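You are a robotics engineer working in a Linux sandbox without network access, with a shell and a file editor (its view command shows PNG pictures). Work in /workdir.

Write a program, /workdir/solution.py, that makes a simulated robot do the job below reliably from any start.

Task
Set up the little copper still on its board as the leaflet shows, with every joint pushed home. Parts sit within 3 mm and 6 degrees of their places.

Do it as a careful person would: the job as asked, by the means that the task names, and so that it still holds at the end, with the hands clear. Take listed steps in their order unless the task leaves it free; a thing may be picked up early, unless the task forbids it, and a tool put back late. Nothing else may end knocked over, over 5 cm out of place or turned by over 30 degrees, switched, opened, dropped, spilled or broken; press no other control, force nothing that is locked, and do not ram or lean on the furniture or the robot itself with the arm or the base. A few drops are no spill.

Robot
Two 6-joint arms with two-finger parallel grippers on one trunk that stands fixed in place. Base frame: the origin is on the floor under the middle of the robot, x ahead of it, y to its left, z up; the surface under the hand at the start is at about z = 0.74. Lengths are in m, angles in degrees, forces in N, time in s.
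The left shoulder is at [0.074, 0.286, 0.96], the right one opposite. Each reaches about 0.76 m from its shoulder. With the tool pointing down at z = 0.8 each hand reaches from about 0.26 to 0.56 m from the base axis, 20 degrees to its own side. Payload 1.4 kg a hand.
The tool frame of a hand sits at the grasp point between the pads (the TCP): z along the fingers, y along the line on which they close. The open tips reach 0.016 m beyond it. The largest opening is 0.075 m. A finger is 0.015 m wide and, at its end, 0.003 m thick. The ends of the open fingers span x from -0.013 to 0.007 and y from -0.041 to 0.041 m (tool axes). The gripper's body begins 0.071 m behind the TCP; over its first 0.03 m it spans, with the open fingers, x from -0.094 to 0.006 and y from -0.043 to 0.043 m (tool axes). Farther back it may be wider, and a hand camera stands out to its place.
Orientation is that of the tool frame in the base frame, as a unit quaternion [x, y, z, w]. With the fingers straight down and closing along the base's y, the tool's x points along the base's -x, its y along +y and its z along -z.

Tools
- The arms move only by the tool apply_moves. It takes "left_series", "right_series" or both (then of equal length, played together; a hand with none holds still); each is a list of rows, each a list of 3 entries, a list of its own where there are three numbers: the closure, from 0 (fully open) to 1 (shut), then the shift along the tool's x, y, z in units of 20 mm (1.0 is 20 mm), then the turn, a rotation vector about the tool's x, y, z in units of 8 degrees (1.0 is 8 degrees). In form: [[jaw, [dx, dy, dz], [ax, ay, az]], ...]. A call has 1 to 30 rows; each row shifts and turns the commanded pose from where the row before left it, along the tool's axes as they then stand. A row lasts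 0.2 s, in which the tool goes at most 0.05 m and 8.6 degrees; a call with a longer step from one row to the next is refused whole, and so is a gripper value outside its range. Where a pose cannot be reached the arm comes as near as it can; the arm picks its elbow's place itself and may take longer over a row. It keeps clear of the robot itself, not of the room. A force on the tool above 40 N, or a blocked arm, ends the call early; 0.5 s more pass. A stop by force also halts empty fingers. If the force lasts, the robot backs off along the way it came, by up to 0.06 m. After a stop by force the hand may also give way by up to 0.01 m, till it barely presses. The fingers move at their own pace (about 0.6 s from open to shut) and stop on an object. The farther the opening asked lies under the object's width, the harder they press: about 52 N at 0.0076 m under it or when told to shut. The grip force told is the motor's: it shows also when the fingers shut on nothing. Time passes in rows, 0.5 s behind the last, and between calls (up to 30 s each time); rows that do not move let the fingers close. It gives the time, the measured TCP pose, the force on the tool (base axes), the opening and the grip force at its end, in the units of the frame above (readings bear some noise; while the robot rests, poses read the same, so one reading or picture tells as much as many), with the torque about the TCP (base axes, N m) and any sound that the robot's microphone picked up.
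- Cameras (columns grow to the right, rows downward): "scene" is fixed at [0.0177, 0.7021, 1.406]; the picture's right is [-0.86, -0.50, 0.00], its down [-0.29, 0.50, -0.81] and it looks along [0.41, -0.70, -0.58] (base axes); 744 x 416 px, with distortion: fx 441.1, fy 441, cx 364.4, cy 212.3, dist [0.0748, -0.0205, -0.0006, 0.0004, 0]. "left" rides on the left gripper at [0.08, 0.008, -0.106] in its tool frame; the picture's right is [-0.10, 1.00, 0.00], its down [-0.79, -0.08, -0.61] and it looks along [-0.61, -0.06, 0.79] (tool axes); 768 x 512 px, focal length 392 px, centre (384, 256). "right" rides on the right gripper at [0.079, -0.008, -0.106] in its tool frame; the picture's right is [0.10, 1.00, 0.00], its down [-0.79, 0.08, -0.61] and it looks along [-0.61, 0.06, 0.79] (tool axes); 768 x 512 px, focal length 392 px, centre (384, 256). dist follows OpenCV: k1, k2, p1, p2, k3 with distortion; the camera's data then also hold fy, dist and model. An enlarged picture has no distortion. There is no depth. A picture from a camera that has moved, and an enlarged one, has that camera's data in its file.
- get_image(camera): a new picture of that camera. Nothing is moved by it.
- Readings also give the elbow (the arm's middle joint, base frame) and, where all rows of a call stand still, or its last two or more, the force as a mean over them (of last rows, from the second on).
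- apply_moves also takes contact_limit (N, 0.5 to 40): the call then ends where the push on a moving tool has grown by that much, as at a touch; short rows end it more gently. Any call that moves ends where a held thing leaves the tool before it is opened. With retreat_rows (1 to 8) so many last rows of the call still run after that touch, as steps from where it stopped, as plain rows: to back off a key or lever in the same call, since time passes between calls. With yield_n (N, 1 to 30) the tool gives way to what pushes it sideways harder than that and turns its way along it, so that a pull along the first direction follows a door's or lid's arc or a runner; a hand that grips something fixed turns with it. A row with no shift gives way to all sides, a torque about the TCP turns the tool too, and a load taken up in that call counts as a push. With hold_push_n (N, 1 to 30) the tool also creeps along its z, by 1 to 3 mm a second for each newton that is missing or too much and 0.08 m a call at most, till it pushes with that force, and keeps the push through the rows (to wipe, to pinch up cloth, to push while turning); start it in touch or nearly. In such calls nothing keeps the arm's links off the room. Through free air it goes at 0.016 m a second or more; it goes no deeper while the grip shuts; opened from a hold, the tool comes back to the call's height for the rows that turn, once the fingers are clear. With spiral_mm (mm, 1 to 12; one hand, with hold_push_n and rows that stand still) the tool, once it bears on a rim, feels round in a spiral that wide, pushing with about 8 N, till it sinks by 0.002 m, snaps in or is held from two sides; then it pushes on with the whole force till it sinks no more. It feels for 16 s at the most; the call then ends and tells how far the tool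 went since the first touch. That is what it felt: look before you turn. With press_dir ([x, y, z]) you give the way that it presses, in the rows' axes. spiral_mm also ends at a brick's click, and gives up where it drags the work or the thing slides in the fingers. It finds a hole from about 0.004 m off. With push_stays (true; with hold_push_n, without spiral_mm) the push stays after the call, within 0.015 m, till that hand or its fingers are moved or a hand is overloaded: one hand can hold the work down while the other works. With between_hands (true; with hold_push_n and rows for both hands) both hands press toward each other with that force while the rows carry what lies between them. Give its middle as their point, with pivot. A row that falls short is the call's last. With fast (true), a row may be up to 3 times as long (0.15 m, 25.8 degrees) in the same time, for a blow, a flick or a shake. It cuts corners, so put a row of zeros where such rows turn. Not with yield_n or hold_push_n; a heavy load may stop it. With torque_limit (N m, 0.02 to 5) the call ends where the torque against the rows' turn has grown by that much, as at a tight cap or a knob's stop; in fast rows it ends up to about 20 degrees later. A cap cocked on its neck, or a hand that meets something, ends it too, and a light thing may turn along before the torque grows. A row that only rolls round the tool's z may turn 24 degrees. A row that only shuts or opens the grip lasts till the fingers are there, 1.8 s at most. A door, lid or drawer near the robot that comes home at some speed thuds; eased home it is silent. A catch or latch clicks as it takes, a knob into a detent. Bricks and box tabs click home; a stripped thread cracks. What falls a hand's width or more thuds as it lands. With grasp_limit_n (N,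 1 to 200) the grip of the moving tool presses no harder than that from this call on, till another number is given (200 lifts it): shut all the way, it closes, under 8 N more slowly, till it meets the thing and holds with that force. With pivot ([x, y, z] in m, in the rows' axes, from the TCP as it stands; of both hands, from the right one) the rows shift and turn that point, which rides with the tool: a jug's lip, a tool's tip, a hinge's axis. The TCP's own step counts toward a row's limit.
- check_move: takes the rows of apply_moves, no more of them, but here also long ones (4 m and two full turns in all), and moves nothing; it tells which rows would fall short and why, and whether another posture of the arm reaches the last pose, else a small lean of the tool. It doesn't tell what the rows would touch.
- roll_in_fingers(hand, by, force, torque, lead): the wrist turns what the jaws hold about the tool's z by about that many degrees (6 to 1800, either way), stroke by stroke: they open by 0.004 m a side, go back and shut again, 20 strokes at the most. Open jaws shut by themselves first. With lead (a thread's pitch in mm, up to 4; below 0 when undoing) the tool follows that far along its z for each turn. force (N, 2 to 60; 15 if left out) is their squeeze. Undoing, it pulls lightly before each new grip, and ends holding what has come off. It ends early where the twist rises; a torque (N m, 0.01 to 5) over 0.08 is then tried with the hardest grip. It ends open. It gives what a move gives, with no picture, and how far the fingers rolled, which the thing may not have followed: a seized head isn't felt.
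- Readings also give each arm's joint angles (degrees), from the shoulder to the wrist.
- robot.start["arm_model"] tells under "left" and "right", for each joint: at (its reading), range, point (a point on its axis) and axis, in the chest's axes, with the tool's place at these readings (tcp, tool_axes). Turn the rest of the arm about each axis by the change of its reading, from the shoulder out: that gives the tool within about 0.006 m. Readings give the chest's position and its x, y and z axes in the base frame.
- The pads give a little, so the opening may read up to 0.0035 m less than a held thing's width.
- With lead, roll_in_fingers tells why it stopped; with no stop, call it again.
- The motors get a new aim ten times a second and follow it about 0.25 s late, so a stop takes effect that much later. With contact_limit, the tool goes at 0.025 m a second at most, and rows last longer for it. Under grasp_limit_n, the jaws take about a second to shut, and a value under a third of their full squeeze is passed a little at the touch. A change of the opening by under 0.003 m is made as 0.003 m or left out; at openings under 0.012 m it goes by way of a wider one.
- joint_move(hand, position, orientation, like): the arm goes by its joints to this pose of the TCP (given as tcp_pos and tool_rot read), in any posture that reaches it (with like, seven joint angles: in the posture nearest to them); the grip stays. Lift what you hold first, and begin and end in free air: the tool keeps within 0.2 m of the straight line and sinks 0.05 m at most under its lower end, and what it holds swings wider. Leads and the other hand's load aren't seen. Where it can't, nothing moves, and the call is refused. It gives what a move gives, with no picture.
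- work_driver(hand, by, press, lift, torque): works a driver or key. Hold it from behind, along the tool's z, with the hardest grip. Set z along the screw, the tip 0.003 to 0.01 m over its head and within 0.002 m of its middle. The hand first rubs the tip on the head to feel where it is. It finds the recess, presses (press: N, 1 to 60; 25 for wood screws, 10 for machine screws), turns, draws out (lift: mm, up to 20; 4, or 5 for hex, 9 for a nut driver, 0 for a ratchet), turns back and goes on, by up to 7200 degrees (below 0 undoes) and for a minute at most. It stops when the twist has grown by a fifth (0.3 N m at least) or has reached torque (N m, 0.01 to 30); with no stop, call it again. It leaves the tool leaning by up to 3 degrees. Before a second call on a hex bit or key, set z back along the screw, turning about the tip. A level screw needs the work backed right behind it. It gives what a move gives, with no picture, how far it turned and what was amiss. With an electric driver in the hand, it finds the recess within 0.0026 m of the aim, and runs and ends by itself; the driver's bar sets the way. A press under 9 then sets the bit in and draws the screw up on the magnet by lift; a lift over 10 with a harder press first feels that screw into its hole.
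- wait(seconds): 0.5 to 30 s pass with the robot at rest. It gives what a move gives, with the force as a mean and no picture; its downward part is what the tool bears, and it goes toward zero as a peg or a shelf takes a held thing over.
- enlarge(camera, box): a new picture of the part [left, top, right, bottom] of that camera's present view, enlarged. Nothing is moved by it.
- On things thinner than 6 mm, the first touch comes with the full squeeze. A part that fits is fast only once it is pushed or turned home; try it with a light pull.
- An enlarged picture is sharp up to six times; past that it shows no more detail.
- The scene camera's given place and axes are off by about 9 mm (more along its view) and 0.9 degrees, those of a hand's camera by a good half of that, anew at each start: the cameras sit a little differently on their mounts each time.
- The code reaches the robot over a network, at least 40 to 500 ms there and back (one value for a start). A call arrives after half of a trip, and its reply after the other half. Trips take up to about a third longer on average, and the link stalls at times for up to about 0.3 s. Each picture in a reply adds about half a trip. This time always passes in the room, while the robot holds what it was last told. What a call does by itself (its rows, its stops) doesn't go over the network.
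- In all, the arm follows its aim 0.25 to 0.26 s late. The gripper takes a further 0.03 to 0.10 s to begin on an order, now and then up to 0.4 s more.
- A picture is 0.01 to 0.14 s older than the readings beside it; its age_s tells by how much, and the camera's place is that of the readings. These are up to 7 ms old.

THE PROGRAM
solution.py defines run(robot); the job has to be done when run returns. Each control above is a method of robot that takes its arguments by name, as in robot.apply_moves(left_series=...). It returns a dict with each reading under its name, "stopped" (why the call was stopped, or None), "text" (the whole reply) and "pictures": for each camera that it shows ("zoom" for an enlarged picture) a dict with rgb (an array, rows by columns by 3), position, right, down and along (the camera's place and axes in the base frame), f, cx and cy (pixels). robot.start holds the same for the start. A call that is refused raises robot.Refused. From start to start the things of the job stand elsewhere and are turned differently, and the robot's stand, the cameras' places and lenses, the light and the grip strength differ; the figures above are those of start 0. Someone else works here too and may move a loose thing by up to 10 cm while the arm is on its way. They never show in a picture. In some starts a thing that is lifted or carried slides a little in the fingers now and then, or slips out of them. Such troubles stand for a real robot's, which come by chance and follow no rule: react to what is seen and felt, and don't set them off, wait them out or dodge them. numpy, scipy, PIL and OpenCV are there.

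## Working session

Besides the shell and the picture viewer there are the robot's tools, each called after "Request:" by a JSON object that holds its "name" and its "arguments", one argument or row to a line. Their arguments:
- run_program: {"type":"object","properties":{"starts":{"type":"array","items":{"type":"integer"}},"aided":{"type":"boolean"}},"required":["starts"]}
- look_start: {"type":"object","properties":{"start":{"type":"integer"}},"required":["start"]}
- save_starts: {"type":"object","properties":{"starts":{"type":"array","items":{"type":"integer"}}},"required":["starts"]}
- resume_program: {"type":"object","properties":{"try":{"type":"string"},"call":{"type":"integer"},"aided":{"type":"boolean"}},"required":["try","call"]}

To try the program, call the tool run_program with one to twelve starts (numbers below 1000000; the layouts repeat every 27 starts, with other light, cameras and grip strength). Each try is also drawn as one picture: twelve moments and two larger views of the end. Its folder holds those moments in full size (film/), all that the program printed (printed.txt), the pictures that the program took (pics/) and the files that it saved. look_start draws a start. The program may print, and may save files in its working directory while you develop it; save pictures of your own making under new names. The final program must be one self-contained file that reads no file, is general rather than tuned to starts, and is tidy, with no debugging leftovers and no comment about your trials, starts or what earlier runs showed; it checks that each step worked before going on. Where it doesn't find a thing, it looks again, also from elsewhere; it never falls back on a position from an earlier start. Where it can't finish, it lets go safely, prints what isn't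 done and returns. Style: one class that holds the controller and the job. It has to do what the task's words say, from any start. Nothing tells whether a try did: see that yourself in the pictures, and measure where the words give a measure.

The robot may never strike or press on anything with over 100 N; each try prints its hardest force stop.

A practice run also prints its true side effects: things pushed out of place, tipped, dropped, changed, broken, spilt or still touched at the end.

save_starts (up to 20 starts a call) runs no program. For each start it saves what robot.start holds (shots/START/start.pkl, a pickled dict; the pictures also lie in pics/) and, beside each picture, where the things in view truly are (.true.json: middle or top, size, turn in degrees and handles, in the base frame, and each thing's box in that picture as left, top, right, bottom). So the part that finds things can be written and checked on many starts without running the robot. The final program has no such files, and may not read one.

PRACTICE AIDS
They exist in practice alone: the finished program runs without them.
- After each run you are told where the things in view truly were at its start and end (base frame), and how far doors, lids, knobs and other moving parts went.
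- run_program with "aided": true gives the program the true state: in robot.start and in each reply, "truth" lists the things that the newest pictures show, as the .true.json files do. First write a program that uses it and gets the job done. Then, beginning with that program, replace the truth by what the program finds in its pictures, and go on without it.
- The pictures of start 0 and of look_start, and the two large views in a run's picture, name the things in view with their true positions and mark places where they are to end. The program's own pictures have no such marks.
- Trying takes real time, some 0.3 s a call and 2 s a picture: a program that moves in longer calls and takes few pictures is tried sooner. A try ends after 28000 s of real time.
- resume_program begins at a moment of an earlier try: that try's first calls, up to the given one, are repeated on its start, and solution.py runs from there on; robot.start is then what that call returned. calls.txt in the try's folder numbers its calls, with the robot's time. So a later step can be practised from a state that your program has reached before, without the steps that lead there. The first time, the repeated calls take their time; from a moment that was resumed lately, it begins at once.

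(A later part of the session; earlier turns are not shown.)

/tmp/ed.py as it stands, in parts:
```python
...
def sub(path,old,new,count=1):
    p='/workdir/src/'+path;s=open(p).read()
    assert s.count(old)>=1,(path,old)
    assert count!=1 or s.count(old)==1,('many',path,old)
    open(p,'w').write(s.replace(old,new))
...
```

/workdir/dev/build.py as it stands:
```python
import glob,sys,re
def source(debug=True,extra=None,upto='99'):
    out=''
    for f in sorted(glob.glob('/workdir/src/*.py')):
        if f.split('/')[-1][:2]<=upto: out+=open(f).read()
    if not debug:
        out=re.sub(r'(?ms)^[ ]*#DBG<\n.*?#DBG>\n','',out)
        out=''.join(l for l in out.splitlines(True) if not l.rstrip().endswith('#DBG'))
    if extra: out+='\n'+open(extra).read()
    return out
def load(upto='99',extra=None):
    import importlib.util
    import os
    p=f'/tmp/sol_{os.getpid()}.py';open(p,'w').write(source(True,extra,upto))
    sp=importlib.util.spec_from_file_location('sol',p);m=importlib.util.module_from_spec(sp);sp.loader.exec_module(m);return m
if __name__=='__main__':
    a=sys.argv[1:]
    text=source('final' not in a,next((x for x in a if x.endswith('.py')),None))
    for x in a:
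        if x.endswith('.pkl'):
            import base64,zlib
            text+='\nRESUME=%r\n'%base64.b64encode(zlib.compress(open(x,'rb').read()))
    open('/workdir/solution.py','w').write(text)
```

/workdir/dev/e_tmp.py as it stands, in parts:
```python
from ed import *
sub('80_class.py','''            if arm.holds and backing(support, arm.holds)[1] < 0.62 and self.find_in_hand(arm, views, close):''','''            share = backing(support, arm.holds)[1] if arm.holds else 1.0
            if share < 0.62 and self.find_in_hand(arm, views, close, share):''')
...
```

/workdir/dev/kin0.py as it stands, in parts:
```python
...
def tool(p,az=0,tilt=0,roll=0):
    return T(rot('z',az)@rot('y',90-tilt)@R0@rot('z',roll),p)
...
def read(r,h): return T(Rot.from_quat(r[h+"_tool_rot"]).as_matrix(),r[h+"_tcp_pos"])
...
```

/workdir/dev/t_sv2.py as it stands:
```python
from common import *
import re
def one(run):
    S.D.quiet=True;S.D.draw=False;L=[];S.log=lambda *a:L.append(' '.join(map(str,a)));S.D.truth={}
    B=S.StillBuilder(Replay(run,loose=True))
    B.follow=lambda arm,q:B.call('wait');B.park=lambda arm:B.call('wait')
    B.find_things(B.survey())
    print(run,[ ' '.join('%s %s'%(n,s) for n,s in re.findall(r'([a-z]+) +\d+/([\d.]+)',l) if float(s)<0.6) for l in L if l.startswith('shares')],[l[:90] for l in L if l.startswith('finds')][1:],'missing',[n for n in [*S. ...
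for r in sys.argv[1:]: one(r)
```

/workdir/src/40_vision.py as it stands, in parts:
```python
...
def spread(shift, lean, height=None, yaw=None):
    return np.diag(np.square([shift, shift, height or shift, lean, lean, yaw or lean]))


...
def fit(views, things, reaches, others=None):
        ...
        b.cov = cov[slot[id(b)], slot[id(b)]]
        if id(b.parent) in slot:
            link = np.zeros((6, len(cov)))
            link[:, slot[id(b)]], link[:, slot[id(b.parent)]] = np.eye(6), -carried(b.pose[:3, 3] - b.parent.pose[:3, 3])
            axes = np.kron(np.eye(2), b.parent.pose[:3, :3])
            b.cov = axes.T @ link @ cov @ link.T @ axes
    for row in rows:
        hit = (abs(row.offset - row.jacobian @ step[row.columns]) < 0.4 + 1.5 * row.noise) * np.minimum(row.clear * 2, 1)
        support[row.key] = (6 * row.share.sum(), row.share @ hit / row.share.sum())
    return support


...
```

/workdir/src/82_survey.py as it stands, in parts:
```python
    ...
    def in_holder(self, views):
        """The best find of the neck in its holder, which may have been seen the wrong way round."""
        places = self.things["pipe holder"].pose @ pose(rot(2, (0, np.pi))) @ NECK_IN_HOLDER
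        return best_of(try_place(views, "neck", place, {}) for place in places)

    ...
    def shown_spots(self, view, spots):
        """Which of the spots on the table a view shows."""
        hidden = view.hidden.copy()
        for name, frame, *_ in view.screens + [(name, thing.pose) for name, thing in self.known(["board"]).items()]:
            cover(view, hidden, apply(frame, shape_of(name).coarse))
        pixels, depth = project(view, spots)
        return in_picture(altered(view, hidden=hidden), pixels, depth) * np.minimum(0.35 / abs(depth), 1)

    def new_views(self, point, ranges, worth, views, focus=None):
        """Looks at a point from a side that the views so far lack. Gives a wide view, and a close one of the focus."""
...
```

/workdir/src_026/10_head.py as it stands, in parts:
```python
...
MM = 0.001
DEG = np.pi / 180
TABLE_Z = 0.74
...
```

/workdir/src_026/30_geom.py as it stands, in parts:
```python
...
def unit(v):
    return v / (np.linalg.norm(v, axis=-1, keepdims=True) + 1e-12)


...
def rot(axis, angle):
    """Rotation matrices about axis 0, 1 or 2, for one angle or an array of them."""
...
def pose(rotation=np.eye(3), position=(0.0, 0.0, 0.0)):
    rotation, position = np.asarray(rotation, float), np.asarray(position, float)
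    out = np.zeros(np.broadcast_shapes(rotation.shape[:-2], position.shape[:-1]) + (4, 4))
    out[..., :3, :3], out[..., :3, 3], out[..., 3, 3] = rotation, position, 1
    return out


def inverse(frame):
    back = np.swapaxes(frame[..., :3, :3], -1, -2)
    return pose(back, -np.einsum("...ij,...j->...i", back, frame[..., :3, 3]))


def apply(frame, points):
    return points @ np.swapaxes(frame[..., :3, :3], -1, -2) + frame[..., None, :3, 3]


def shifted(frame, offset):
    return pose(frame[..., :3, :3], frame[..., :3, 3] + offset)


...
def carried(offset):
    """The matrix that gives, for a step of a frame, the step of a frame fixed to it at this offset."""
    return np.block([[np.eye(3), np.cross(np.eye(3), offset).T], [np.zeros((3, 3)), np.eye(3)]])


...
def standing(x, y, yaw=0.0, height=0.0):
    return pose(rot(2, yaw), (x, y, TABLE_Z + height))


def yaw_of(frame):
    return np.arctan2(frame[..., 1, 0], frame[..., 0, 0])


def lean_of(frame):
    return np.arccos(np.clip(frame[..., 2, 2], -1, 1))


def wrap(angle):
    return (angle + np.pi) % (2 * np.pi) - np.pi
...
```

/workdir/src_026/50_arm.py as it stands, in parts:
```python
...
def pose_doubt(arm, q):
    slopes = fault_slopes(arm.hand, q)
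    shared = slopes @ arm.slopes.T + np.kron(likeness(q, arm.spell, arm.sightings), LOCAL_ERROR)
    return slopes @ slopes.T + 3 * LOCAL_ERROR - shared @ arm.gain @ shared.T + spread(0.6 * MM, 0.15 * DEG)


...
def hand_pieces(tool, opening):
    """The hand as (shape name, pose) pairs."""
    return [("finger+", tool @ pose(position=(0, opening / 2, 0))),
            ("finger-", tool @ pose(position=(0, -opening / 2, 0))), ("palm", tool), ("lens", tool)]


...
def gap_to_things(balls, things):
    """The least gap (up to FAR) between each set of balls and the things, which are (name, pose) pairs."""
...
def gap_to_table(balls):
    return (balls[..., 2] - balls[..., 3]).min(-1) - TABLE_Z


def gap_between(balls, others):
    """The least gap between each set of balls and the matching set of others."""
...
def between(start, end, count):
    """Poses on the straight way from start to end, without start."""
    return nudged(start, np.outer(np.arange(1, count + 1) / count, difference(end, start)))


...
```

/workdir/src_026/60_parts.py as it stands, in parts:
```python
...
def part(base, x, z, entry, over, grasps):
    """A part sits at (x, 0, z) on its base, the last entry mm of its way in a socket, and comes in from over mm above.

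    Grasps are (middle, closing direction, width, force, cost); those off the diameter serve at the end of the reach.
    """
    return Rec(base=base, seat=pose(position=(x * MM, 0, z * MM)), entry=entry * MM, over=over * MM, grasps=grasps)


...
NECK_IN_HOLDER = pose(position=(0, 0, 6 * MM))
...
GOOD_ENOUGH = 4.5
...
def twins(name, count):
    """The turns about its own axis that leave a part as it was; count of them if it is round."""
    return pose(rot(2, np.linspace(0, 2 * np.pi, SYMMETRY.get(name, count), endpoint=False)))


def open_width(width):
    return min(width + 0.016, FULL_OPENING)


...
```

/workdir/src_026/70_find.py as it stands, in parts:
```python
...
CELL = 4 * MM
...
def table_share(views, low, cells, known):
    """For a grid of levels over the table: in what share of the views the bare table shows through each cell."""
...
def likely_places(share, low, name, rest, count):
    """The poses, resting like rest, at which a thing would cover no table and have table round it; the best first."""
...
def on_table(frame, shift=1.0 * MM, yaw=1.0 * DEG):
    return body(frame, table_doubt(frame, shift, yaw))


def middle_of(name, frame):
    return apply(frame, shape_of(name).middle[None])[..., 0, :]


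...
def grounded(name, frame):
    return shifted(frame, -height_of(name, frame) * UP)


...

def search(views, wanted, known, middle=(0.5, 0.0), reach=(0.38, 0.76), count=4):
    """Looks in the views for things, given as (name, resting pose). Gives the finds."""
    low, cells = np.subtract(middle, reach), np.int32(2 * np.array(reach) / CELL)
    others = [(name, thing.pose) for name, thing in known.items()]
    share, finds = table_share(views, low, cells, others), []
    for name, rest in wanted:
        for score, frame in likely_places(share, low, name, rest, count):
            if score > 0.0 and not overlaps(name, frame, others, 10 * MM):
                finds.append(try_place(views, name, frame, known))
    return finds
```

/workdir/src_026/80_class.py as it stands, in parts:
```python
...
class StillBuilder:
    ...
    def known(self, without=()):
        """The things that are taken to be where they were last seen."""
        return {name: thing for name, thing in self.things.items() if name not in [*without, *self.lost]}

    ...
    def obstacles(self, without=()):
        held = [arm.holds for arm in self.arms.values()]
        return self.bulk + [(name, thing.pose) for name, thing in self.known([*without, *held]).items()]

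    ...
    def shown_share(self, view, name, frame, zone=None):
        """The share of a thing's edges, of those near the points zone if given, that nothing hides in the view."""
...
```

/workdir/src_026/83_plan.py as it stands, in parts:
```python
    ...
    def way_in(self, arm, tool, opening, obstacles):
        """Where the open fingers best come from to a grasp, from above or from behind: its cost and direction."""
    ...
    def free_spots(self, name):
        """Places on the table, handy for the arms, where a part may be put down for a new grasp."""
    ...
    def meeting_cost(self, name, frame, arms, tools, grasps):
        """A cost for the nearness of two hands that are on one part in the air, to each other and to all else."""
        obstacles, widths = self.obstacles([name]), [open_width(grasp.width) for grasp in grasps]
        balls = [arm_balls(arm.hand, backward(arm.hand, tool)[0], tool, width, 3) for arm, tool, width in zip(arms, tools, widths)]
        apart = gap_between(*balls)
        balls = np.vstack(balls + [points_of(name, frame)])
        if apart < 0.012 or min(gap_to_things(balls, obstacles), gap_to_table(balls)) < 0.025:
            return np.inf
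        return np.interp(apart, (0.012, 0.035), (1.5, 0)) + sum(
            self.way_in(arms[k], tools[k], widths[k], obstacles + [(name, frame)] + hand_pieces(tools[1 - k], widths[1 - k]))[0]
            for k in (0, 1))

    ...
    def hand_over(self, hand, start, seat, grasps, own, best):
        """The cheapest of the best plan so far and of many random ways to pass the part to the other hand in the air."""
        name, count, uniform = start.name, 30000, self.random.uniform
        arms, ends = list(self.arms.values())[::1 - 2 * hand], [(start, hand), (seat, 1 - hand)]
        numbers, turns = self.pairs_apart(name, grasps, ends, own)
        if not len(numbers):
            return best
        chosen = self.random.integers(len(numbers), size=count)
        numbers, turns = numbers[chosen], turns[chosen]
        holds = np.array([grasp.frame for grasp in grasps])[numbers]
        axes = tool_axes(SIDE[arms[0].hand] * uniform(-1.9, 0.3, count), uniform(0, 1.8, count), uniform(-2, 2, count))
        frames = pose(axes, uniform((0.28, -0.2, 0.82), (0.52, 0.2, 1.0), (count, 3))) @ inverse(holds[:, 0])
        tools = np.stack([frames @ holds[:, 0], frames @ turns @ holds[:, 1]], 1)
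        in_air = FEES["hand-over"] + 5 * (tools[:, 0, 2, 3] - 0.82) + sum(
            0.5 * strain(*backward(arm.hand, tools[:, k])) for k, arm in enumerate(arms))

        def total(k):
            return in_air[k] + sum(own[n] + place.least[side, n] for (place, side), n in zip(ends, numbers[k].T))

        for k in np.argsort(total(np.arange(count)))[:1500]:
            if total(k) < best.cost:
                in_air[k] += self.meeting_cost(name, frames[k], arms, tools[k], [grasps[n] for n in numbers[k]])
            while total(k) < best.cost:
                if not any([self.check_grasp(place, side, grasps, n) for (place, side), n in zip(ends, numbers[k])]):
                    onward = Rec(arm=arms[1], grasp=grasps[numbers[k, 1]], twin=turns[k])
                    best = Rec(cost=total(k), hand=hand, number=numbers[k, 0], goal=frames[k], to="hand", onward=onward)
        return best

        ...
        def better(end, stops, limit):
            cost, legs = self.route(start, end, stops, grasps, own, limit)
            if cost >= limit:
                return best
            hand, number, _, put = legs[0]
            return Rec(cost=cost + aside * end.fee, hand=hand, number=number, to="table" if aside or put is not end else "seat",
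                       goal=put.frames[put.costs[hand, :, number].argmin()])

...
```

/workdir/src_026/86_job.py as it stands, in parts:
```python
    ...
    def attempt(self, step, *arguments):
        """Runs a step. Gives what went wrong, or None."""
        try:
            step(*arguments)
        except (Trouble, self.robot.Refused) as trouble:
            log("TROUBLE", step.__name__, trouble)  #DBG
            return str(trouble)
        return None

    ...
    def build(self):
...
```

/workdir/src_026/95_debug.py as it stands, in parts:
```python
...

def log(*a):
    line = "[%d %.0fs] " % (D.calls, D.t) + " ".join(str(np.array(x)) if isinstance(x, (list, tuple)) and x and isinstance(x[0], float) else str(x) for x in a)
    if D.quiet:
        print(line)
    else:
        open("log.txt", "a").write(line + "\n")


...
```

```bash
cd /workdir/dev; python3 - <<'E'
from ed import *
sub('30_geom.py','''def yaw_of(frame):
    return np.arctan2(frame[..., 1, 0], frame[..., 0, 0])


def lean_of(frame):
    return np.arccos(np.clip(frame[..., 2, 2], -1, 1))


''','')
sub('95_debug.py','''def log(*a):''','''def yaw_of(frame):
    return np.arctan2(frame[..., 1, 0], frame[..., 0, 0])


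def lean_of(frame):
    return np.arccos(np.clip(frame[..., 2, 2], -1, 1))


def log(*a):''')
sub('70_find.py','''def search(views, wanted, known, middle=(0.5, 0.0), reach=(0.38, 0.76), count=4):
    """Looks in the views for things, given as (name, resting pose). Gives the finds."""
    low, cells = np.subtract(middle, reach), np.int32(2 * np.array(reach) / CELL)
    others = [(name, thing.pose) for name, thing in known.items()]
    share, finds = table_share(views, low, cells, others), []
    for name, rest in wanted:
        for score, frame in likely_places(share, low, name, rest, count):''','''def search(views, wanted, known):
    """Looks all over the table in the views for things, given as (name, resting pose). Gives the finds."""
    low, others = np.array([0.12, -0.76]), [(name, thing.pose) for name, thing in known.items()]
    share, finds = table_share(views, low, (190, 380), others), []
    for name, rest in wanted:
        for score, frame in likely_places(share, low, name, rest, 4):''')
sub('60_parts.py','''    Grasps are (middle, closing direction, width, force, cost); those off the diameter serve at the end of the reach.''','''    Grasps are (middle, closing direction, width, force, cost); those off the part's axis serve at the end of the reach.''')
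sub('86_job.py','''        except (Trouble, self.robot.Refused) as trouble:''','''        except (Trouble, self.robot.Refused, np.linalg.LinAlgError) as trouble:''')
E
python3 lint.py; python3 - <<'E'
import build
for i,l in enumerate(build.source(False).splitlines()):
    if len(l)>126: print(len(l),l.strip()[:150])
E
cat dry.py | head -60
```

```text
unused def __init__
unread attrs {None}
dbg []
2493 lines; >130: 7 >120: 60 max 139
130 found.append((np.vstack(creases or [np.zeros((0, 16))]), np.reshape(contours, (-1, 10)), 0.15 if kind == "coil" else 1.0))
139 clear = clear[:, 1:-1] * np.where(rim[:, None], (1 - 0.85 * inner) * (1 + 0.7 * np.clip(outer - inner, 0, 1)), 1 - 0.7 * inner * outer)
131 inner, outer = (pick(grain.image, pixels[:, rim] + side * (1.5 + grain.blur) * normal[:, rim])[..., 2] for side in (-1, 1))
127 q = np.stack([-side * heading, upper, elbow, pitch - upper - elbow + np.pi / 2, np.pi / 2 + side * sway, -side * roll], -1)
130 ((0, 0, 5), Y, 6.4, 60, 1.0), ((-7, 0, 20), (0.39, 0, 0.92), 13.5, 60, 1.0)]),
139 return bool(np.all(abs(apply(inverse(frame), point[None])[0] - shape.middle) < np.multiply((0.35, 0.35, 0.5), shape.high - shape.low)))
127 """Fits a thing near a pose; the cameras give by no more than their slack. Gives a find: its pose and how well it shows."""
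127 scores = sum((shift_scores(view, name, frames, shifts) / len(views) for view in views), np.zeros(shifts.shape[:2])) - costs
127 shifts.append(np.vstack([np.c_[middle[:2] + CELL * grid, (ground[x, y] - points[:, 2]).max(1)] for ground in reliefs]))
139 return np.array([self.gaps_to_other(arm, q, tools)] + [self.gaps(arm, q, tools, arm.width, things, load) for things in groups])
135 facing = tool_axes(bearing(arm.hand, point)[0] + uniform(-2, 2, count), np.pi / 2 - rise - 16 * DEG, uniform(-0.5, 0.5, count))
130 arm = min(self.arms.values(), key=lambda arm: bearing(arm.hand, point)[1] - 0.08 * (arm is self.worker) + bool(arm.holds))
131 balls = [arm_balls(arm.hand, backward(arm.hand, tool)[0], tool, width, 3) for arm, tool, width in zip(arms, tools, widths)]
128 self.way_in(arms[k], tools[k], widths[k], obstacles + [(name, frame)] + hand_pieces(tools[1 - k], widths[1 - k]))[0]
128 return Rec(cost=cost + aside * end.fee, hand=hand, number=number, to="table" if aside or put is not end else "seat",
131 meant, middle = (apply(frame, plan.grasp.middle[None])[0] for frame in (inverse(plan.grasp.frame), self.things[name].mean))
128 """A seat, shifted within its play toward the part's place over the board, so that the stack does not creep sideways."""
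127 """Looks once for a thing that is not needed now, since it may lie in the way; if it does not show, it is forgotten."""
"""Dry run: perfect arms, perfect sight. Tests plans and ways."""
from common import *
from t_plan import scene
class Dry:
    class Refused(Exception): pass
    def __init__(s,B):
        s.B=B;s.tool={h:a.reading.copy() for h,a in B.arms.items()};s.width={h:a.width for h,a in B.arms.items()};s.low=(1,None);s.holding={};s.rows=0
    def reply(s):
        r=dict(stopped=None,text='',pictures={},t=s.rows*0.2)
        for h in s.tool:
            q,room=S.backward(h,s.tool[h])
            r.update({h+'_tcp_pos':s.tool[h][:3,3],h+'_tool_rot':S.Rotation.from_matrix(s.tool[h][:3,:3]).as_quat(),h+'_joint angles':np.insert(q/S.DEG,2,0),h+'_gripper_width':s.width[h],h+'_contact_force':[0,0,0]})
        return r
    def wait(s,**a): return s.reply()
    def apply_moves(s,**a):
        for h in s.tool:
            for jaw,d,t in a.get(h+'_series',[]):
                s.rows+=1
                new=s.tool[h]@S.pose(S.turn(np.array(t)*8*S.DEG),np.array(d)*0.02)
                if S.backward(h,new)[1]<-1*S.DEG: S.log('TROUBLE OUT OF REACH',h,S.backward(h,new)[0]/S.DEG)
                s.tool[h]=new;s.width[h]=max((1-jaw)*0.075,s.holding.get(h,0)*(jaw==1))
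        return s.reply()
class DryBuilder(S.StillBuilder):
    def look(self,arms,focus=None): return [],{}
    def confirm(self,name,views): self.lose(name);self.note(S.Rec(name=name,pose=self.things[name].pose))
    def refind(self,name): self.lost.discard(name)
    def grip(self,arm,name,grasp):
        self.robot.holding[arm.hand]=grasp.width;super().grip(arm,name,grasp)
    def open_and_leave(self,arm): self.robot.holding.pop(arm.hand);super().open_and_leave(arm)
    def press(self,arm): pass
    def lower(self,arm,goal): self.slide(arm,S.shifted(arm.tool.pose,-self.height_over(arm,goal)*S.UP))
    def watch(self,arm,name,goal): return super().watch(arm,name,goal) if WATCH else S.Rec(arms=[arm],zone=goal[None,:3,3],grip=self.things[name].mean)
WATCH='w' in sys.argv
def dry(B,only=None):
    B.__class__=DryBuilder;B.robot=Dry(B);lines=[];t=time.time()
    S.log=lambda *a:lines.append('<'+' '.join(str(x) for x in a[1:])+'>') if str(a[0]).startswith('TROUBLE') else None
    S.dbg_plan=lambda B,name,best:None if B.holder() and best.to=='seat' and best.cost<4 else lines.append('%s %s%s%.1f'%(name[:4],best.arm.hand[0],{'seat':'','table':'T','hand':'H'}[best.to],best.cost)) if best.to!='seat' or best.cost>3 else None
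    old=S.shortest_way
    def sw(*a):
        t=time.time();r=old(*a)
        if r is None or time.time()-t>2.5: lines.append('prm%s%.0fs'%('!' if r is None else '',time.time()-t))
        return r
    if 'v' in sys.argv: S.dbg_way=lambda B,arm,p,q:arm.holds and print(arm.holds,p.__name__,len(q),(B.heights(arm,q)*1000)[np.linspace(0,len(q)-1,9).astype(int)].astype(int))
    S.shortest_way=sw
    if only:
        for n in S.PARTS:
            if n==only: break
            B.things[n]=S.body(B.seat_of(n),S.SEAT_DOUBT,B.things[S.PARTS[n].base]);B.seated.append(n)
        B.next_part=lambda:None if only in B.seated else only
    else: B.barred=B.barred_parts()
    r=B.attempt(B.assemble);S.shortest_way=old
    return ('FAIL ' if r else 'ok ')+'%.0fs '%(time.time()-t)+'; '.join(lines)
if __name__=='__main__':
    for s in [int(a) for a in sys.argv[1:] if a.isdigit()]:
        B=scene(s)
        if len(B.things)<14: print(s,'lacks',[n for n in [*S.PARTS,*S.FIXTURES] if n not in B.things]);continue
        print(s,dry(B)[:900],flush=True)
```

```bash
cd /workdir/dev; python3 -c "
import build;open('/tmp/before.py','w').write(build.source(False))"; cat > wrap.py <<'E'
"""Breaks code lines over 120 columns at the shallowest comma / 'for' / 'if' inside brackets."""
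import glob,io,tokenize
for f in sorted(glob.glob('/workdir/src/[1-8]*.py')):
    while True:
        text=open(f).read();L=text.split('\n')
        toks=list(tokenize.generate_tokens(io.StringIO(text).readline));stack=[];cands={}
        for i,t in enumerate(toks):
            if t.type==tokenize.OP and t.string in '([{': stack.append(t.end[1] if toks[i+1].type!=tokenize.NL else None)
            elif t.type==tokenize.OP and t.string in ')]}': stack.pop()
            elif stack and stack[-1] is not None and toks[i-1].end[0]==t.start[0] and t.type!=tokenize.NL:
                kind=0 if t.string=='for' else 1 if toks[i-1].string==',' else 1.5 if t.string in('if','and','or') else 2.5 if t.string in('+',) else None
                if kind is not None and not(toks[i-1].string==',' and any(x.string=='for' for x in toks[i-6:i] ) and any(x.string=='in' for x in toks[i:i+5])): cands.setdefault(t.start[0]-1,[]).append((len(stack),kind,t.start[1],stack[-1]))
        done=True
        for n,l in enumerate(L):
            if len(l)>120 and not l.endswith('#DBG'):
                ok=[c for c in cands.get(n,[]) if c[2]<=120 and c[3]+len(l)-c[2]<=120 and c[2]-c[3]>12]
                if ok and L[n].count('(')+L[n].count('[')==L[n].count(')')+L[n].count(']') and min(c[0] for c in ok)==1 and min(c[3] for c in ok)<62:
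                    c=min(ok,key=lambda c:(c[0],c[1],-c[2]))
                    L[n:n+1]=[l[:c[2]].rstrip(),' '*c[3]+l[c[2]:]];open(f,'w').write('\n'.join(L));done=False;break
        if done: break
    for n,l in enumerate(L):
        if len(l)>120 and not l.endswith('#DBG'): print(f[13:15],n+1,l)
E
cp -r ../src /tmp/src_prewrap; python3 wrap.py; diff -r /tmp/src_prewrap ../src | grep '^>' | cut -c3-
```

```text
20 13         ("lathe", (0, 0), [(0, 0), (21, 0), (22, 1), (22, 19), (17, 23), (7, 23), (7, 29), (3, 29), (3, 35), (0, 35)], 0.3)],
20 25         ("lathe", (0, 0), [(0, 0), (41, 0), (43, 2), (43, 8), (48, 8), (48, 11), (50.2, 17.3), (52.5, 24.3), (53.4, 30.2),
20 26                            (52.3, 36.5), (50.1, 43.6), (47, 48.7), (41.8, 53.4), (35, 58.5), (28, 63), (28, 76), (25, 76),
20 32         ("lathe", (0, 0), [(0, 0), (23.2, 0), (24.2, 1), (24.2, 3.3), (23.2, 4.1), (4, 4.1), (4, 18), (7, 18), (7, 31.9),
20 45         ("tube", [(-65, 33), (-65, 43), (-64, 49.5), (-59.8, 53.9), (-53, 54.1), (55.1, 37.6), (61.1, 34.3), (64.3, 28.2),
30 162     return field[(row_in + 0.5).astype(int), (column_in + 0.5).astype(int)] + np.hypot(row - row_in, column - column_in) / 4
30 194         found.append((np.vstack(creases or [np.zeros((0, 16))]), np.reshape(contours, (-1, 10)), 0.15 if kind == "coil" else 1.0))
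30 244         out = cos[:, None] * unit(flat) + sign * np.sqrt(np.clip(1 - cos ** 2, 0, 1))[:, None] * np.cross(axis, unit(flat))
40 34     return Rec(image=np.uint16(image * 256), table=table.astype(np.float32), size=np.array(rgb.shape[1::-1]), f=picture["f"],
40 132     return Rec(blur=blur, image=cv2.GaussianBlur(np.dstack([(xx - yy) / scale, 2 * xy / scale, view.table]), (0, 0), blur))
40 259             link[:, slot[id(b)]], link[:, slot[id(b.parent)]] = np.eye(6), -carried(b.pose[:3, 3] - b.parent.pose[:3, 3])
50 68     q = np.stack([-side * heading, upper, elbow, pitch - upper - elbow + np.pi / 2, np.pi / 2 + side * sway, -side * roll], -1)
60 38                                                     ((0, 0, 5), Y, 6.4, 60, 1.0), ((-7, 0, 20), (0.39, 0, 0.92), 13.5, 60, 1.0)]),
60 117     """All the ways, some 15 degrees apart, in which a fallen part may be turned, as poses with its middle at the origin."""
70 6 SURVEY = [(0.29, 0.51, 0.95, -20, 5), (0.29, 0.32, 0.95, -40, -5), (0.45, 0.25, 0.95, -70, 0), (0.33, 0.10, 0.98, -25, 10),
70 7           (0.31, 0.09, 0.98, 50, -5), (0.47, 0.10, 0.95, -20, 20), (0.53, 0.23, 0.95, 10, 25), (0.45, 0.46, 0.95, -10, 10),
70 110     return bool(np.all(abs(apply(inverse(frame), point[None])[0] - shape.middle) < np.multiply((0.35, 0.35, 0.5), shape.high - shape.low)))
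70 123     """Fits a thing near a pose; the cameras give by no more than their slack. Gives a find: its pose and how well it shows."""
70 162         shifts.append(np.vstack([np.c_[middle[:2] + CELL * grid, (ground[x, y] - points[:, 2]).max(1)] for ground in reliefs]))
80 141         return np.min([gap_to_things(balls, obstacles), gap_to_table(balls), gap_between(coarse, links[:, :6]) - 5 * MM], 0)
80 187         places = tips[0, :3, 3] + share * (tips[1, :3, 3] - tips[0, :3, 3]) + self.random.normal(0, 0.07, (len(share), 3))
80 255         arm.tool.mean, arm.tool.prior = arm.tool.pose.copy(), pose_doubt(arm, arm.q) + arm.bears * spread(2 * MM, 0.4 * DEG)
80 311         """Searches for a part that may have slid or turned between the pads. Gives whether a pose shows a better share."""
82 104         """Finds all the things in the survey's views; each round corrects the cameras' poses and seeks the doubtful anew."""
82 127         frames, shifts = pose(rot(2, np.arange(-4, 4.1, 0.5) * DEG), (0, 0, TABLE_Z)), np.outer(np.arange(-20, 21, 2) * MM, X)
82 180         spots = np.array([(x, y, TABLE_Z + 0.01) for x in np.arange(0.17, 0.8, 0.03) for y in np.arange(-0.66, 0.67, 0.03)])
82 211         """Tries a thing in its old place, on its seat and all over the table; if thorough, also on other things near by."""
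83 9         tip = np.array([open_width(grasp.width) / 2 for grasp in grasps]) * abs(tools[..., 2, 1]) - 0.016 * tools[..., 2, 2]
83 108             self.way_in(arms[k], tools[k], widths[k], obstacles + [(name, frame)] + hand_pieces(tools[1 - k], widths[1 - k]))[0]
83 117         holds, turns = np.array([grasp.frame for grasp in grasps])[numbers], self.random.choice(twins(name, 12), len(numbers))
83 123         """The cheapest of the best plan so far and of many random ways to pass the part to the other hand in the air."""
83 151         """A part's grasps, their own costs and its present place; if it is held, only the grasp it has will do there."""
83 172             return Rec(cost=cost + aside * end.fee, hand=hand, number=number, to="table" if aside or put is not end else "seat",
84 179         goals = np.array([grounded(name, shifted(frame, spot - middle_of(name, frame))) for spot in self.free_spots(name)
84 198         """A seat, shifted within its play toward the part's place over the board, so that the stack does not creep sideways."""
84 267         """Lowers and presses the part into its seat, and takes the side load off. Gives how far it is then seen to be off."""
86 8         """Looks once for a thing that is not needed now, since it may lie in the way; if it does not show, it is forgotten."""
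    clear = clear[:, 1:-1] * np.where(rim[:, None], (1 - 0.85 * inner) * (1 + 0.7 * np.clip(outer - inner, 0, 1)),
                                      1 - 0.7 * inner * outer)
        inner, outer = (pick(grain.image, pixels[:, rim] + side * (1.5 + grain.blur) * normal[:, rim])[..., 2]
                        for side in (-1, 1))
            score[:] = match_scores(view, grain, pixels, normal[some], (edges.lengths * edges.trust)[some],
                                    edges.rim[some])
        hit = (abs(row.offset - row.jacobian @ step[row.columns]) < 0.4 + 1.5 * row.noise) * np.minimum(row.clear * 2,
                                                                                                        1)
    columns = [np.concatenate([np.cross(axis, tip - point), axis + 0 * tip], -1) * size * DEG
               for axis, point, size in hinges]
        back, front, inner, outer = (np.interp(-z, -np.array(FINGER)[:, 0], column)
                                     for column in np.array(FINGER).T[1:])
    views = [altered(view, carrier=body(view.carrier.pose, view.slack))
             for view in best_views(views, name, frame, count)]
    scores = sum((shift_scores(view, name, frames, shifts) / len(views) for view in views),
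                 np.zeros(shifts.shape[:2])) - costs
            return np.array([self.gaps_to_other(arm, q, tools)]
                            + [self.gaps(arm, q, tools, arm.width, things, load) for things in groups])
        view.screens = [(name, frame, 2 * MM)
                        for name, frame in hand_pieces(other.tool.pose, other.width) + self.bulk[:1]]
        facing = tool_axes(bearing(arm.hand, point)[0] + uniform(-2, 2, count), np.pi / 2 - rise - 16 * DEG,
                           uniform(-0.5, 0.5, count))
                self.things["pipe holder"] = on_table(self.in_holder(views).pose @ inverse(NECK_IN_HOLDER), 5 * MM,
                                                      4 * DEG)
        arm = min(self.arms.values(),
                  key=lambda arm: bearing(arm.hand, point)[1] - 0.08 * (arm is self.worker) + bool(arm.holds))
            new = self.new_views(point, (0.26, 0.5), lambda view: self.shown_spots(view, spots) @ hope / hope.sum(),
                                 views)
                finds = [find for find in self.seek(name, views, count < 6)
                         if not overlaps(name, find.pose, tried, 2 * MM)]
            views += self.new_views(middle, (0.22, 0.42), lambda view: self.shown_share(view, name, find.pose), views,
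                                    points)
                best = min(best, (fee + self.nearness(arm, tools, opening, obstacles), direction),
                           key=lambda way: way[0])
        balls = [arm_balls(arm.hand, backward(arm.hand, tool)[0], tool, width, 3)
                 for arm, tool, width in zip(arms, tools, widths)]
        return [name for name, cost in later.items() if cost > GOOD_ENOUGH
                and cost > self.grasp_cost(name) + GOOD_ENOUGH]
        gaps, risks = (self.gaps(arm, q, tools, arm.width, things, load)
                       for things in (self.obstacles(), self.hazards()))
        meant, middle = (apply(frame, plan.grasp.middle[None])[0]
                         for frame in (inverse(plan.grasp.frame), self.things[name].mean))
            deeper = nudged(arm.command,
                            difference(rest, arm.reading) * (1, 1, 0, 1, 1, 1) - np.r_[1.5 * MM * UP, 0, 0, 0])
        finds = [try_place(views, name, shifted(seat, height * UP), self.known([name]), SEAT_DOUBT)
                 for height in heights]
```

```bash
cd /workdir/dev; python3 - <<'E'
from ed import *
sub('20_shapes.py','''[(0, 0), (21, 0), (22, 1), (22, 19), (17, 23), (7, 23), (7, 29), (3, 29), (3, 35), (0, 35)], 0.3)],''','''[(0, 0), (21, 0), (22, 1), (22, 19), (17, 23), (7, 23), (7, 29), (3, 29), (3, 35),
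                           (0, 35)], 0.3)],''')
sub('20_shapes.py','''(50.2, 17.3), (52.5, 24.3), (53.4, 30.2),
                           (52.3, 36.5), (50.1, 43.6), (47, 48.7), (41.8, 53.4), (35, 58.5), (28, 63), (28, 76), (25, 76),
                           (25, 60.6), (20, 60.6), (20, 58), (48, 40), (40, 4), (0, 4)], 0.4)],''','''(50.2, 17.3), (52.5, 24.3),
                           (53.4, 30.2), (52.3, 36.5), (50.1, 43.6), (47, 48.7), (41.8, 53.4), (35, 58.5), (28, 63),
                           (28, 76), (25, 76), (25, 60.6), (20, 60.6), (20, 58), (48, 40), (40, 4), (0, 4)], 0.4)],''')
sub('20_shapes.py','''(4, 18), (7, 18), (7, 31.9),
                           (0, 31.9)]''','''(4, 18), (7, 18),
                           (7, 31.9), (0, 31.9)]''')
sub('20_shapes.py','''(61.1, 34.3), (64.3, 28.2),
                  (65, 22)''','''(61.1, 34.3),
                  (64.3, 28.2), (65, 22)''')
sub('30_geom.py','''    return field[(row_in + 0.5).astype(int), (column_in + 0.5).astype(int)] + np.hypot(row - row_in, column - column_in) / 4''','''    beyond = np.hypot(row - row_in, column - column_in) / 4
    return field[(row_in + 0.5).astype(int), (column_in + 0.5).astype(int)] + beyond''')
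sub('30_geom.py','''        found.append((np.vstack(creases or [np.zeros((0, 16))]), np.reshape(contours, (-1, 10)), 0.15 if kind == "coil" else 1.0))''','''        trust = 0.15 if kind == "coil" else 1.0
        found.append((np.vstack(creases or [np.zeros((0, 16))]), np.reshape(contours, (-1, 10)), trust))''')
sub('30_geom.py','''        out = cos[:, None] * unit(flat) + sign * np.sqrt(np.clip(1 - cos ** 2, 0, 1))[:, None] * np.cross(axis, unit(flat))''','''        sin = sign * np.sqrt(np.clip(1 - cos ** 2, 0, 1))
        out = cos[:, None] * unit(flat) + sin[:, None] * np.cross(axis, unit(flat))''')
sub('40_vision.py','''size=np.array(rgb.shape[1::-1]), f=picture["f"],
               centre=np.array([picture["cx"], picture["cy"]]) - 0.5, carrier=carrier, mount=mount,''','''size=np.array(rgb.shape[1::-1]),
               f=picture["f"], centre=np.array([picture["cx"], picture["cy"]]) - 0.5, carrier=carrier, mount=mount,''')
sub('40_vision.py','''    return Rec(blur=blur, image=cv2.GaussianBlur(np.dstack([(xx - yy) / scale, 2 * xy / scale, view.table]), (0, 0), blur))''','''    layers = np.dstack([(xx - yy) / scale, 2 * xy / scale, view.table])
    return Rec(blur=blur, image=cv2.GaussianBlur(layers, (0, 0), blur))''')
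sub('40_vision.py','''            link[:, slot[id(b)]], link[:, slot[id(b.parent)]] = np.eye(6), -carried(b.pose[:3, 3] - b.parent.pose[:3, 3])''','''            link[:, slot[id(b)]] = np.eye(6)
            link[:, slot[id(b.parent)]] = -carried(b.pose[:3, 3] - b.parent.pose[:3, 3])''')
between('40_vision.py','''        hit = (abs(row.offset''','''        support[row.key]''','''        near = abs(row.offset - row.jacobian @ step[row.columns]) < 0.4 + 1.5 * row.noise
        hit = near * np.minimum(row.clear * 2, 1)
''')
sub('50_arm.py','''    q = np.stack([-side * heading, upper, elbow, pitch - upper - elbow + np.pi / 2, np.pi / 2 + side * sway, -side * roll], -1)''','''    nod = pitch - upper - elbow + np.pi / 2
    q = np.stack([-side * heading, upper, elbow, nod, np.pi / 2 + side * sway, -side * roll], -1)''')
sub('60_parts.py','''((0, 0, 5), Y, 6.4, 60, 1.0), ((-7, 0, 20)''','''((0, 0, 5), Y, 6.4, 60, 1.0),
                                                    ((-7, 0, 20)''')
sub('60_parts.py','''All the ways, some 15 degrees apart, in which a fallen part may be turned, as poses with its middle at the origin.''','''The ways, some 15 degrees apart, in which a fallen part may be turned: poses with its middle at the origin.''')
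between('70_find.py','SURVEY = [','CELL = ','''SURVEY = [(0.29, 0.51, 0.95, -20, 5), (0.29, 0.32, 0.95, -40, -5), (0.45, 0.25, 0.95, -70, 0),
          (0.33, 0.10, 0.98, -25, 10), (0.31, 0.09, 0.98, 50, -5), (0.47, 0.10, 0.95, -20, 20),
          (0.53, 0.23, 0.95, 10, 25), (0.45, 0.46, 0.95, -10, 10), (0.46, 0.40, 0.95, 80, 5),
          (0.39, 0.47, 0.95, 90, -5), (0.27, 0.30, 0.97, 75, 0)]
''')
sub('70_find.py','''    return bool(np.all(abs(apply(inverse(frame), point[None])[0] - shape.middle) < np.multiply((0.35, 0.35, 0.5), shape.high - shape.low)))''','''    offset = apply(inverse(frame), point[None])[0] - shape.middle
    return bool(np.all(abs(offset) < np.multiply((0.35, 0.35, 0.5), shape.high - shape.low)))''')
sub('70_find.py','''Fits a thing near a pose; the cameras give by no more than their slack. Gives a find: its pose and how well it shows.''','''Fits a thing near a pose, with the cameras within their slack. Gives a find: its pose and how well it shows.''')
sub('70_find.py','''        shifts.append(np.vstack([np.c_[middle[:2] + CELL * grid, (ground[x, y] - points[:, 2]).max(1)] for ground in reliefs]))''','''        shifts.append(np.vstack([np.c_[middle[:2] + CELL * grid, (ground[x, y] - points[:, 2]).max(1)]
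                                 for ground in reliefs]))''')
sub('80_class.py','''        return np.min([gap_to_things(balls, obstacles), gap_to_table(balls), gap_between(coarse, links[:, :6]) - 5 * MM], 0)''','''        to_itself = gap_between(coarse, links[:, :6]) - 5 * MM
        return np.min([gap_to_things(balls, obstacles), gap_to_table(balls), to_itself], 0)''')
sub('80_class.py','''        places = tips[0, :3, 3] + share * (tips[1, :3, 3] - tips[0, :3, 3]) + self.random.normal(0, 0.07, (len(share), 3))''','''        places = tips[0, :3, 3] + share * (tips[1, :3, 3] - tips[0, :3, 3])
        places += self.random.normal(0, 0.07, places.shape)''')
sub('80_class.py','''        arm.tool.mean, arm.tool.prior = arm.tool.pose.copy(), pose_doubt(arm, arm.q) + arm.bears * spread(2 * MM, 0.4 * DEG)''','''        arm.tool.mean = arm.tool.pose.copy()
        arm.tool.prior = pose_doubt(arm, arm.q) + arm.bears * spread(2 * MM, 0.4 * DEG)''')
sub('80_class.py','Searches for a part that may have slid or turned between the pads. Gives whether a pose shows a better share.','Searches for a part that may have slid or turned between the pads. Gives whether a pose fits better.')
sub('82_survey.py',"Finds all the things in the survey's views; each round corrects the cameras' poses and seeks the doubtful anew.","Finds the things in the survey's views; each round corrects the cameras and seeks the doubtful anew.")
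sub('82_survey.py','''        frames, shifts = pose(rot(2, np.arange(-4, 4.1, 0.5) * DEG), (0, 0, TABLE_Z)), np.outer(np.arange(-20, 21, 2) * MM, X)''','''        frames, shifts = standing(0, 0, np.arange(-4, 4.1, 0.5) * DEG), np.outer(np.arange(-20, 21, 2) * MM, X)''')
sub('82_survey.py','''for x in np.arange(0.17, 0.8, 0.03) for y in np.arange(-0.66, 0.67, 0.03)])''','''for x in np.arange(0.17, 0.8, 0.03)
                          for y in np.arange(-0.66, 0.67, 0.03)])''')
sub('82_survey.py','Tries a thing in its old place, on its seat and all over the table; if thorough, also on other things near by.','Tries a thing in its old place, on its seat and all over the table; if thorough, also on things near by.')
sub('82_survey.py','''                self.things["pipe holder"] = on_table(self.in_holder(views).pose @ inverse(NECK_IN_HOLDER), 5 * MM,
                                                      4 * DEG)''','''                holder = self.in_holder(views).pose @ inverse(NECK_IN_HOLDER)
                self.things["pipe holder"] = on_table(holder, 5 * MM, 4 * DEG)''')
sub('82_survey.py','''            new = self.new_views(point, (0.26, 0.5), lambda view: self.shown_spots(view, spots) @ hope / hope.sum(),
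                                 views)''','''            new = self.new_views(point, (0.26, 0.5),
                                 lambda view: self.shown_spots(view, spots) @ hope / hope.sum(), views)''')
sub('82_survey.py','''            views += self.new_views(middle, (0.22, 0.42), lambda view: self.shown_share(view, name, find.pose), views,
                                    points)''','''            views += self.new_views(middle, (0.22, 0.42),
                                    lambda view: self.shown_share(view, name, find.pose), views, points)''')
sub('83_plan.py','''        tip = np.array([open_width(grasp.width) / 2 for grasp in grasps]) * abs(tools[..., 2, 1]) - 0.016 * tools[..., 2, 2]''','''        halves = np.array([open_width(grasp.width) / 2 for grasp in grasps])
        tip = halves * abs(tools[..., 2, 1]) - 0.016 * tools[..., 2, 2]''')
sub('83_plan.py','''        return np.interp(apart, (0.012, 0.035), (1.5, 0)) + sum(
            self.way_in(arms[k], tools[k], widths[k], obstacles + [(name, frame)] + hand_pieces(tools[1 - k], widths[1 - k]))[0]
            for k in (0, 1))''','''        obstacles.append((name, frame))
        return np.interp(apart, (0.012, 0.035), (1.5, 0)) + sum(
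            self.way_in(arms[k], tools[k], widths[k], obstacles + hand_pieces(tools[1 - k], widths[1 - k]))[0]
            for k in (0, 1))''')
sub('83_plan.py','''        holds, turns = np.array([grasp.frame for grasp in grasps])[numbers], self.random.choice(twins(name, 12), len(numbers))''','''        holds = np.array([grasp.frame for grasp in grasps])[numbers]
        turns = self.random.choice(twins(name, 12), len(numbers))''')
sub('83_plan.py','The cheapest of the best plan so far and of many random ways to pass the part to the other hand in the air.','The cheapest of the best plan so far and of many random ways to pass the part on in the air.')
sub('83_plan.py',"A part's grasps, their own costs and its present place; if it is held, only the grasp it has will do there.","A part's grasps, their own costs and its present place; if it is held, only its grasp will do there.")
sub('83_plan.py','''            return Rec(cost=cost + aside * end.fee, hand=hand, number=number, to="table" if aside or put is not end else "seat",
                       goal=put.frames[put.costs[hand, :, number].argmin()])''','''            return Rec(cost=cost + aside * end.fee, hand=hand, number=number,
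                       to="table" if aside or put is not end else "seat",
                       goal=put.frames[put.costs[hand, :, number].argmin()])''')
sub('83_plan.py','''        return [name for name, cost in later.items() if cost > GOOD_ENOUGH
                and cost''','''        return [name for name, cost in later.items()
                if cost > GOOD_ENOUGH and cost''')
sub('84_handle.py','''        goals = np.array([grounded(name, shifted(frame, spot - middle_of(name, frame))) for spot in self.free_spots(name)
                          for frame in pose(rot(2, np.arange(0, 360, 30) * DEG)) @ thing.pose])''','''        frames = pose(rot(2, np.arange(0, 360, 30) * DEG)) @ thing.pose
        goals = np.array([grounded(name, shifted(frame, spot - middle_of(name, frame)))
                          for spot in self.free_spots(name) for frame in frames])''')
sub('84_handle.py',"A seat, shifted within its play toward the part's place over the board, so that the stack does not creep sideways.","A seat, shifted within its play toward the part's place over the board, to keep the stack plumb.")
sub('84_handle.py',"Lowers and presses the part into its seat, and takes the side load off. Gives how far it is then seen to be off.","Lowers and presses the part into its seat, and takes the side load off. Gives how far off it then shows.")
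sub('86_job.py',"Looks once for a thing that is not needed now, since it may lie in the way; if it does not show, it is forgotten.","Looks once for a thing that is not needed now but may lie in the way; if it does not show, forgets it.")
E
python3 wrap.py; python3 lint.py; sed -n '/hit = near/,+3p' ../src/40_vision.py; (python3 t_re.py 027_start42 neck 880 "plan|TROUBLE|DIVERGED" & python3 t_sv2.py 027_start42; wait)
```

```text
unused def __init__
unread attrs {None}
dbg []
2536 lines; >130: 0 >120: 0 max 120
        hit = near * np.minimum(row.clear * 2, 1)
        support[row.key] = (6 * row.share.sum(), row.share @ hit / row.share.sum())
    return support

868 plan neck right hand cost 8.63 grasp [0. 0. 46.] w 12 pad [-6. 0. 0.] tilt 43 q [13. 29. 124. -17. 104. -11.] -> [69. 37. 95. 7. 111. -64.] goal [0.36 0.15 0.83] lean 41
873 TROUBLE advance the neck is not where it was
DIVERGED at 877 apply_moves get_image
027_start42 ['cup 0.42 neck 0.56', 'neck 0.56', 'neck 0.56'] ['finds worm 0.67(0) cup 0.49(0) cup 0.40(0) worm 0.16(0) cup 0.11(0) worm 0.10(0) worm 0.07', 'finds '] missing []
```

```bash
cd /workdir; python3 dev/build.py; cp -r src src_028
```

```text
(no output)
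```

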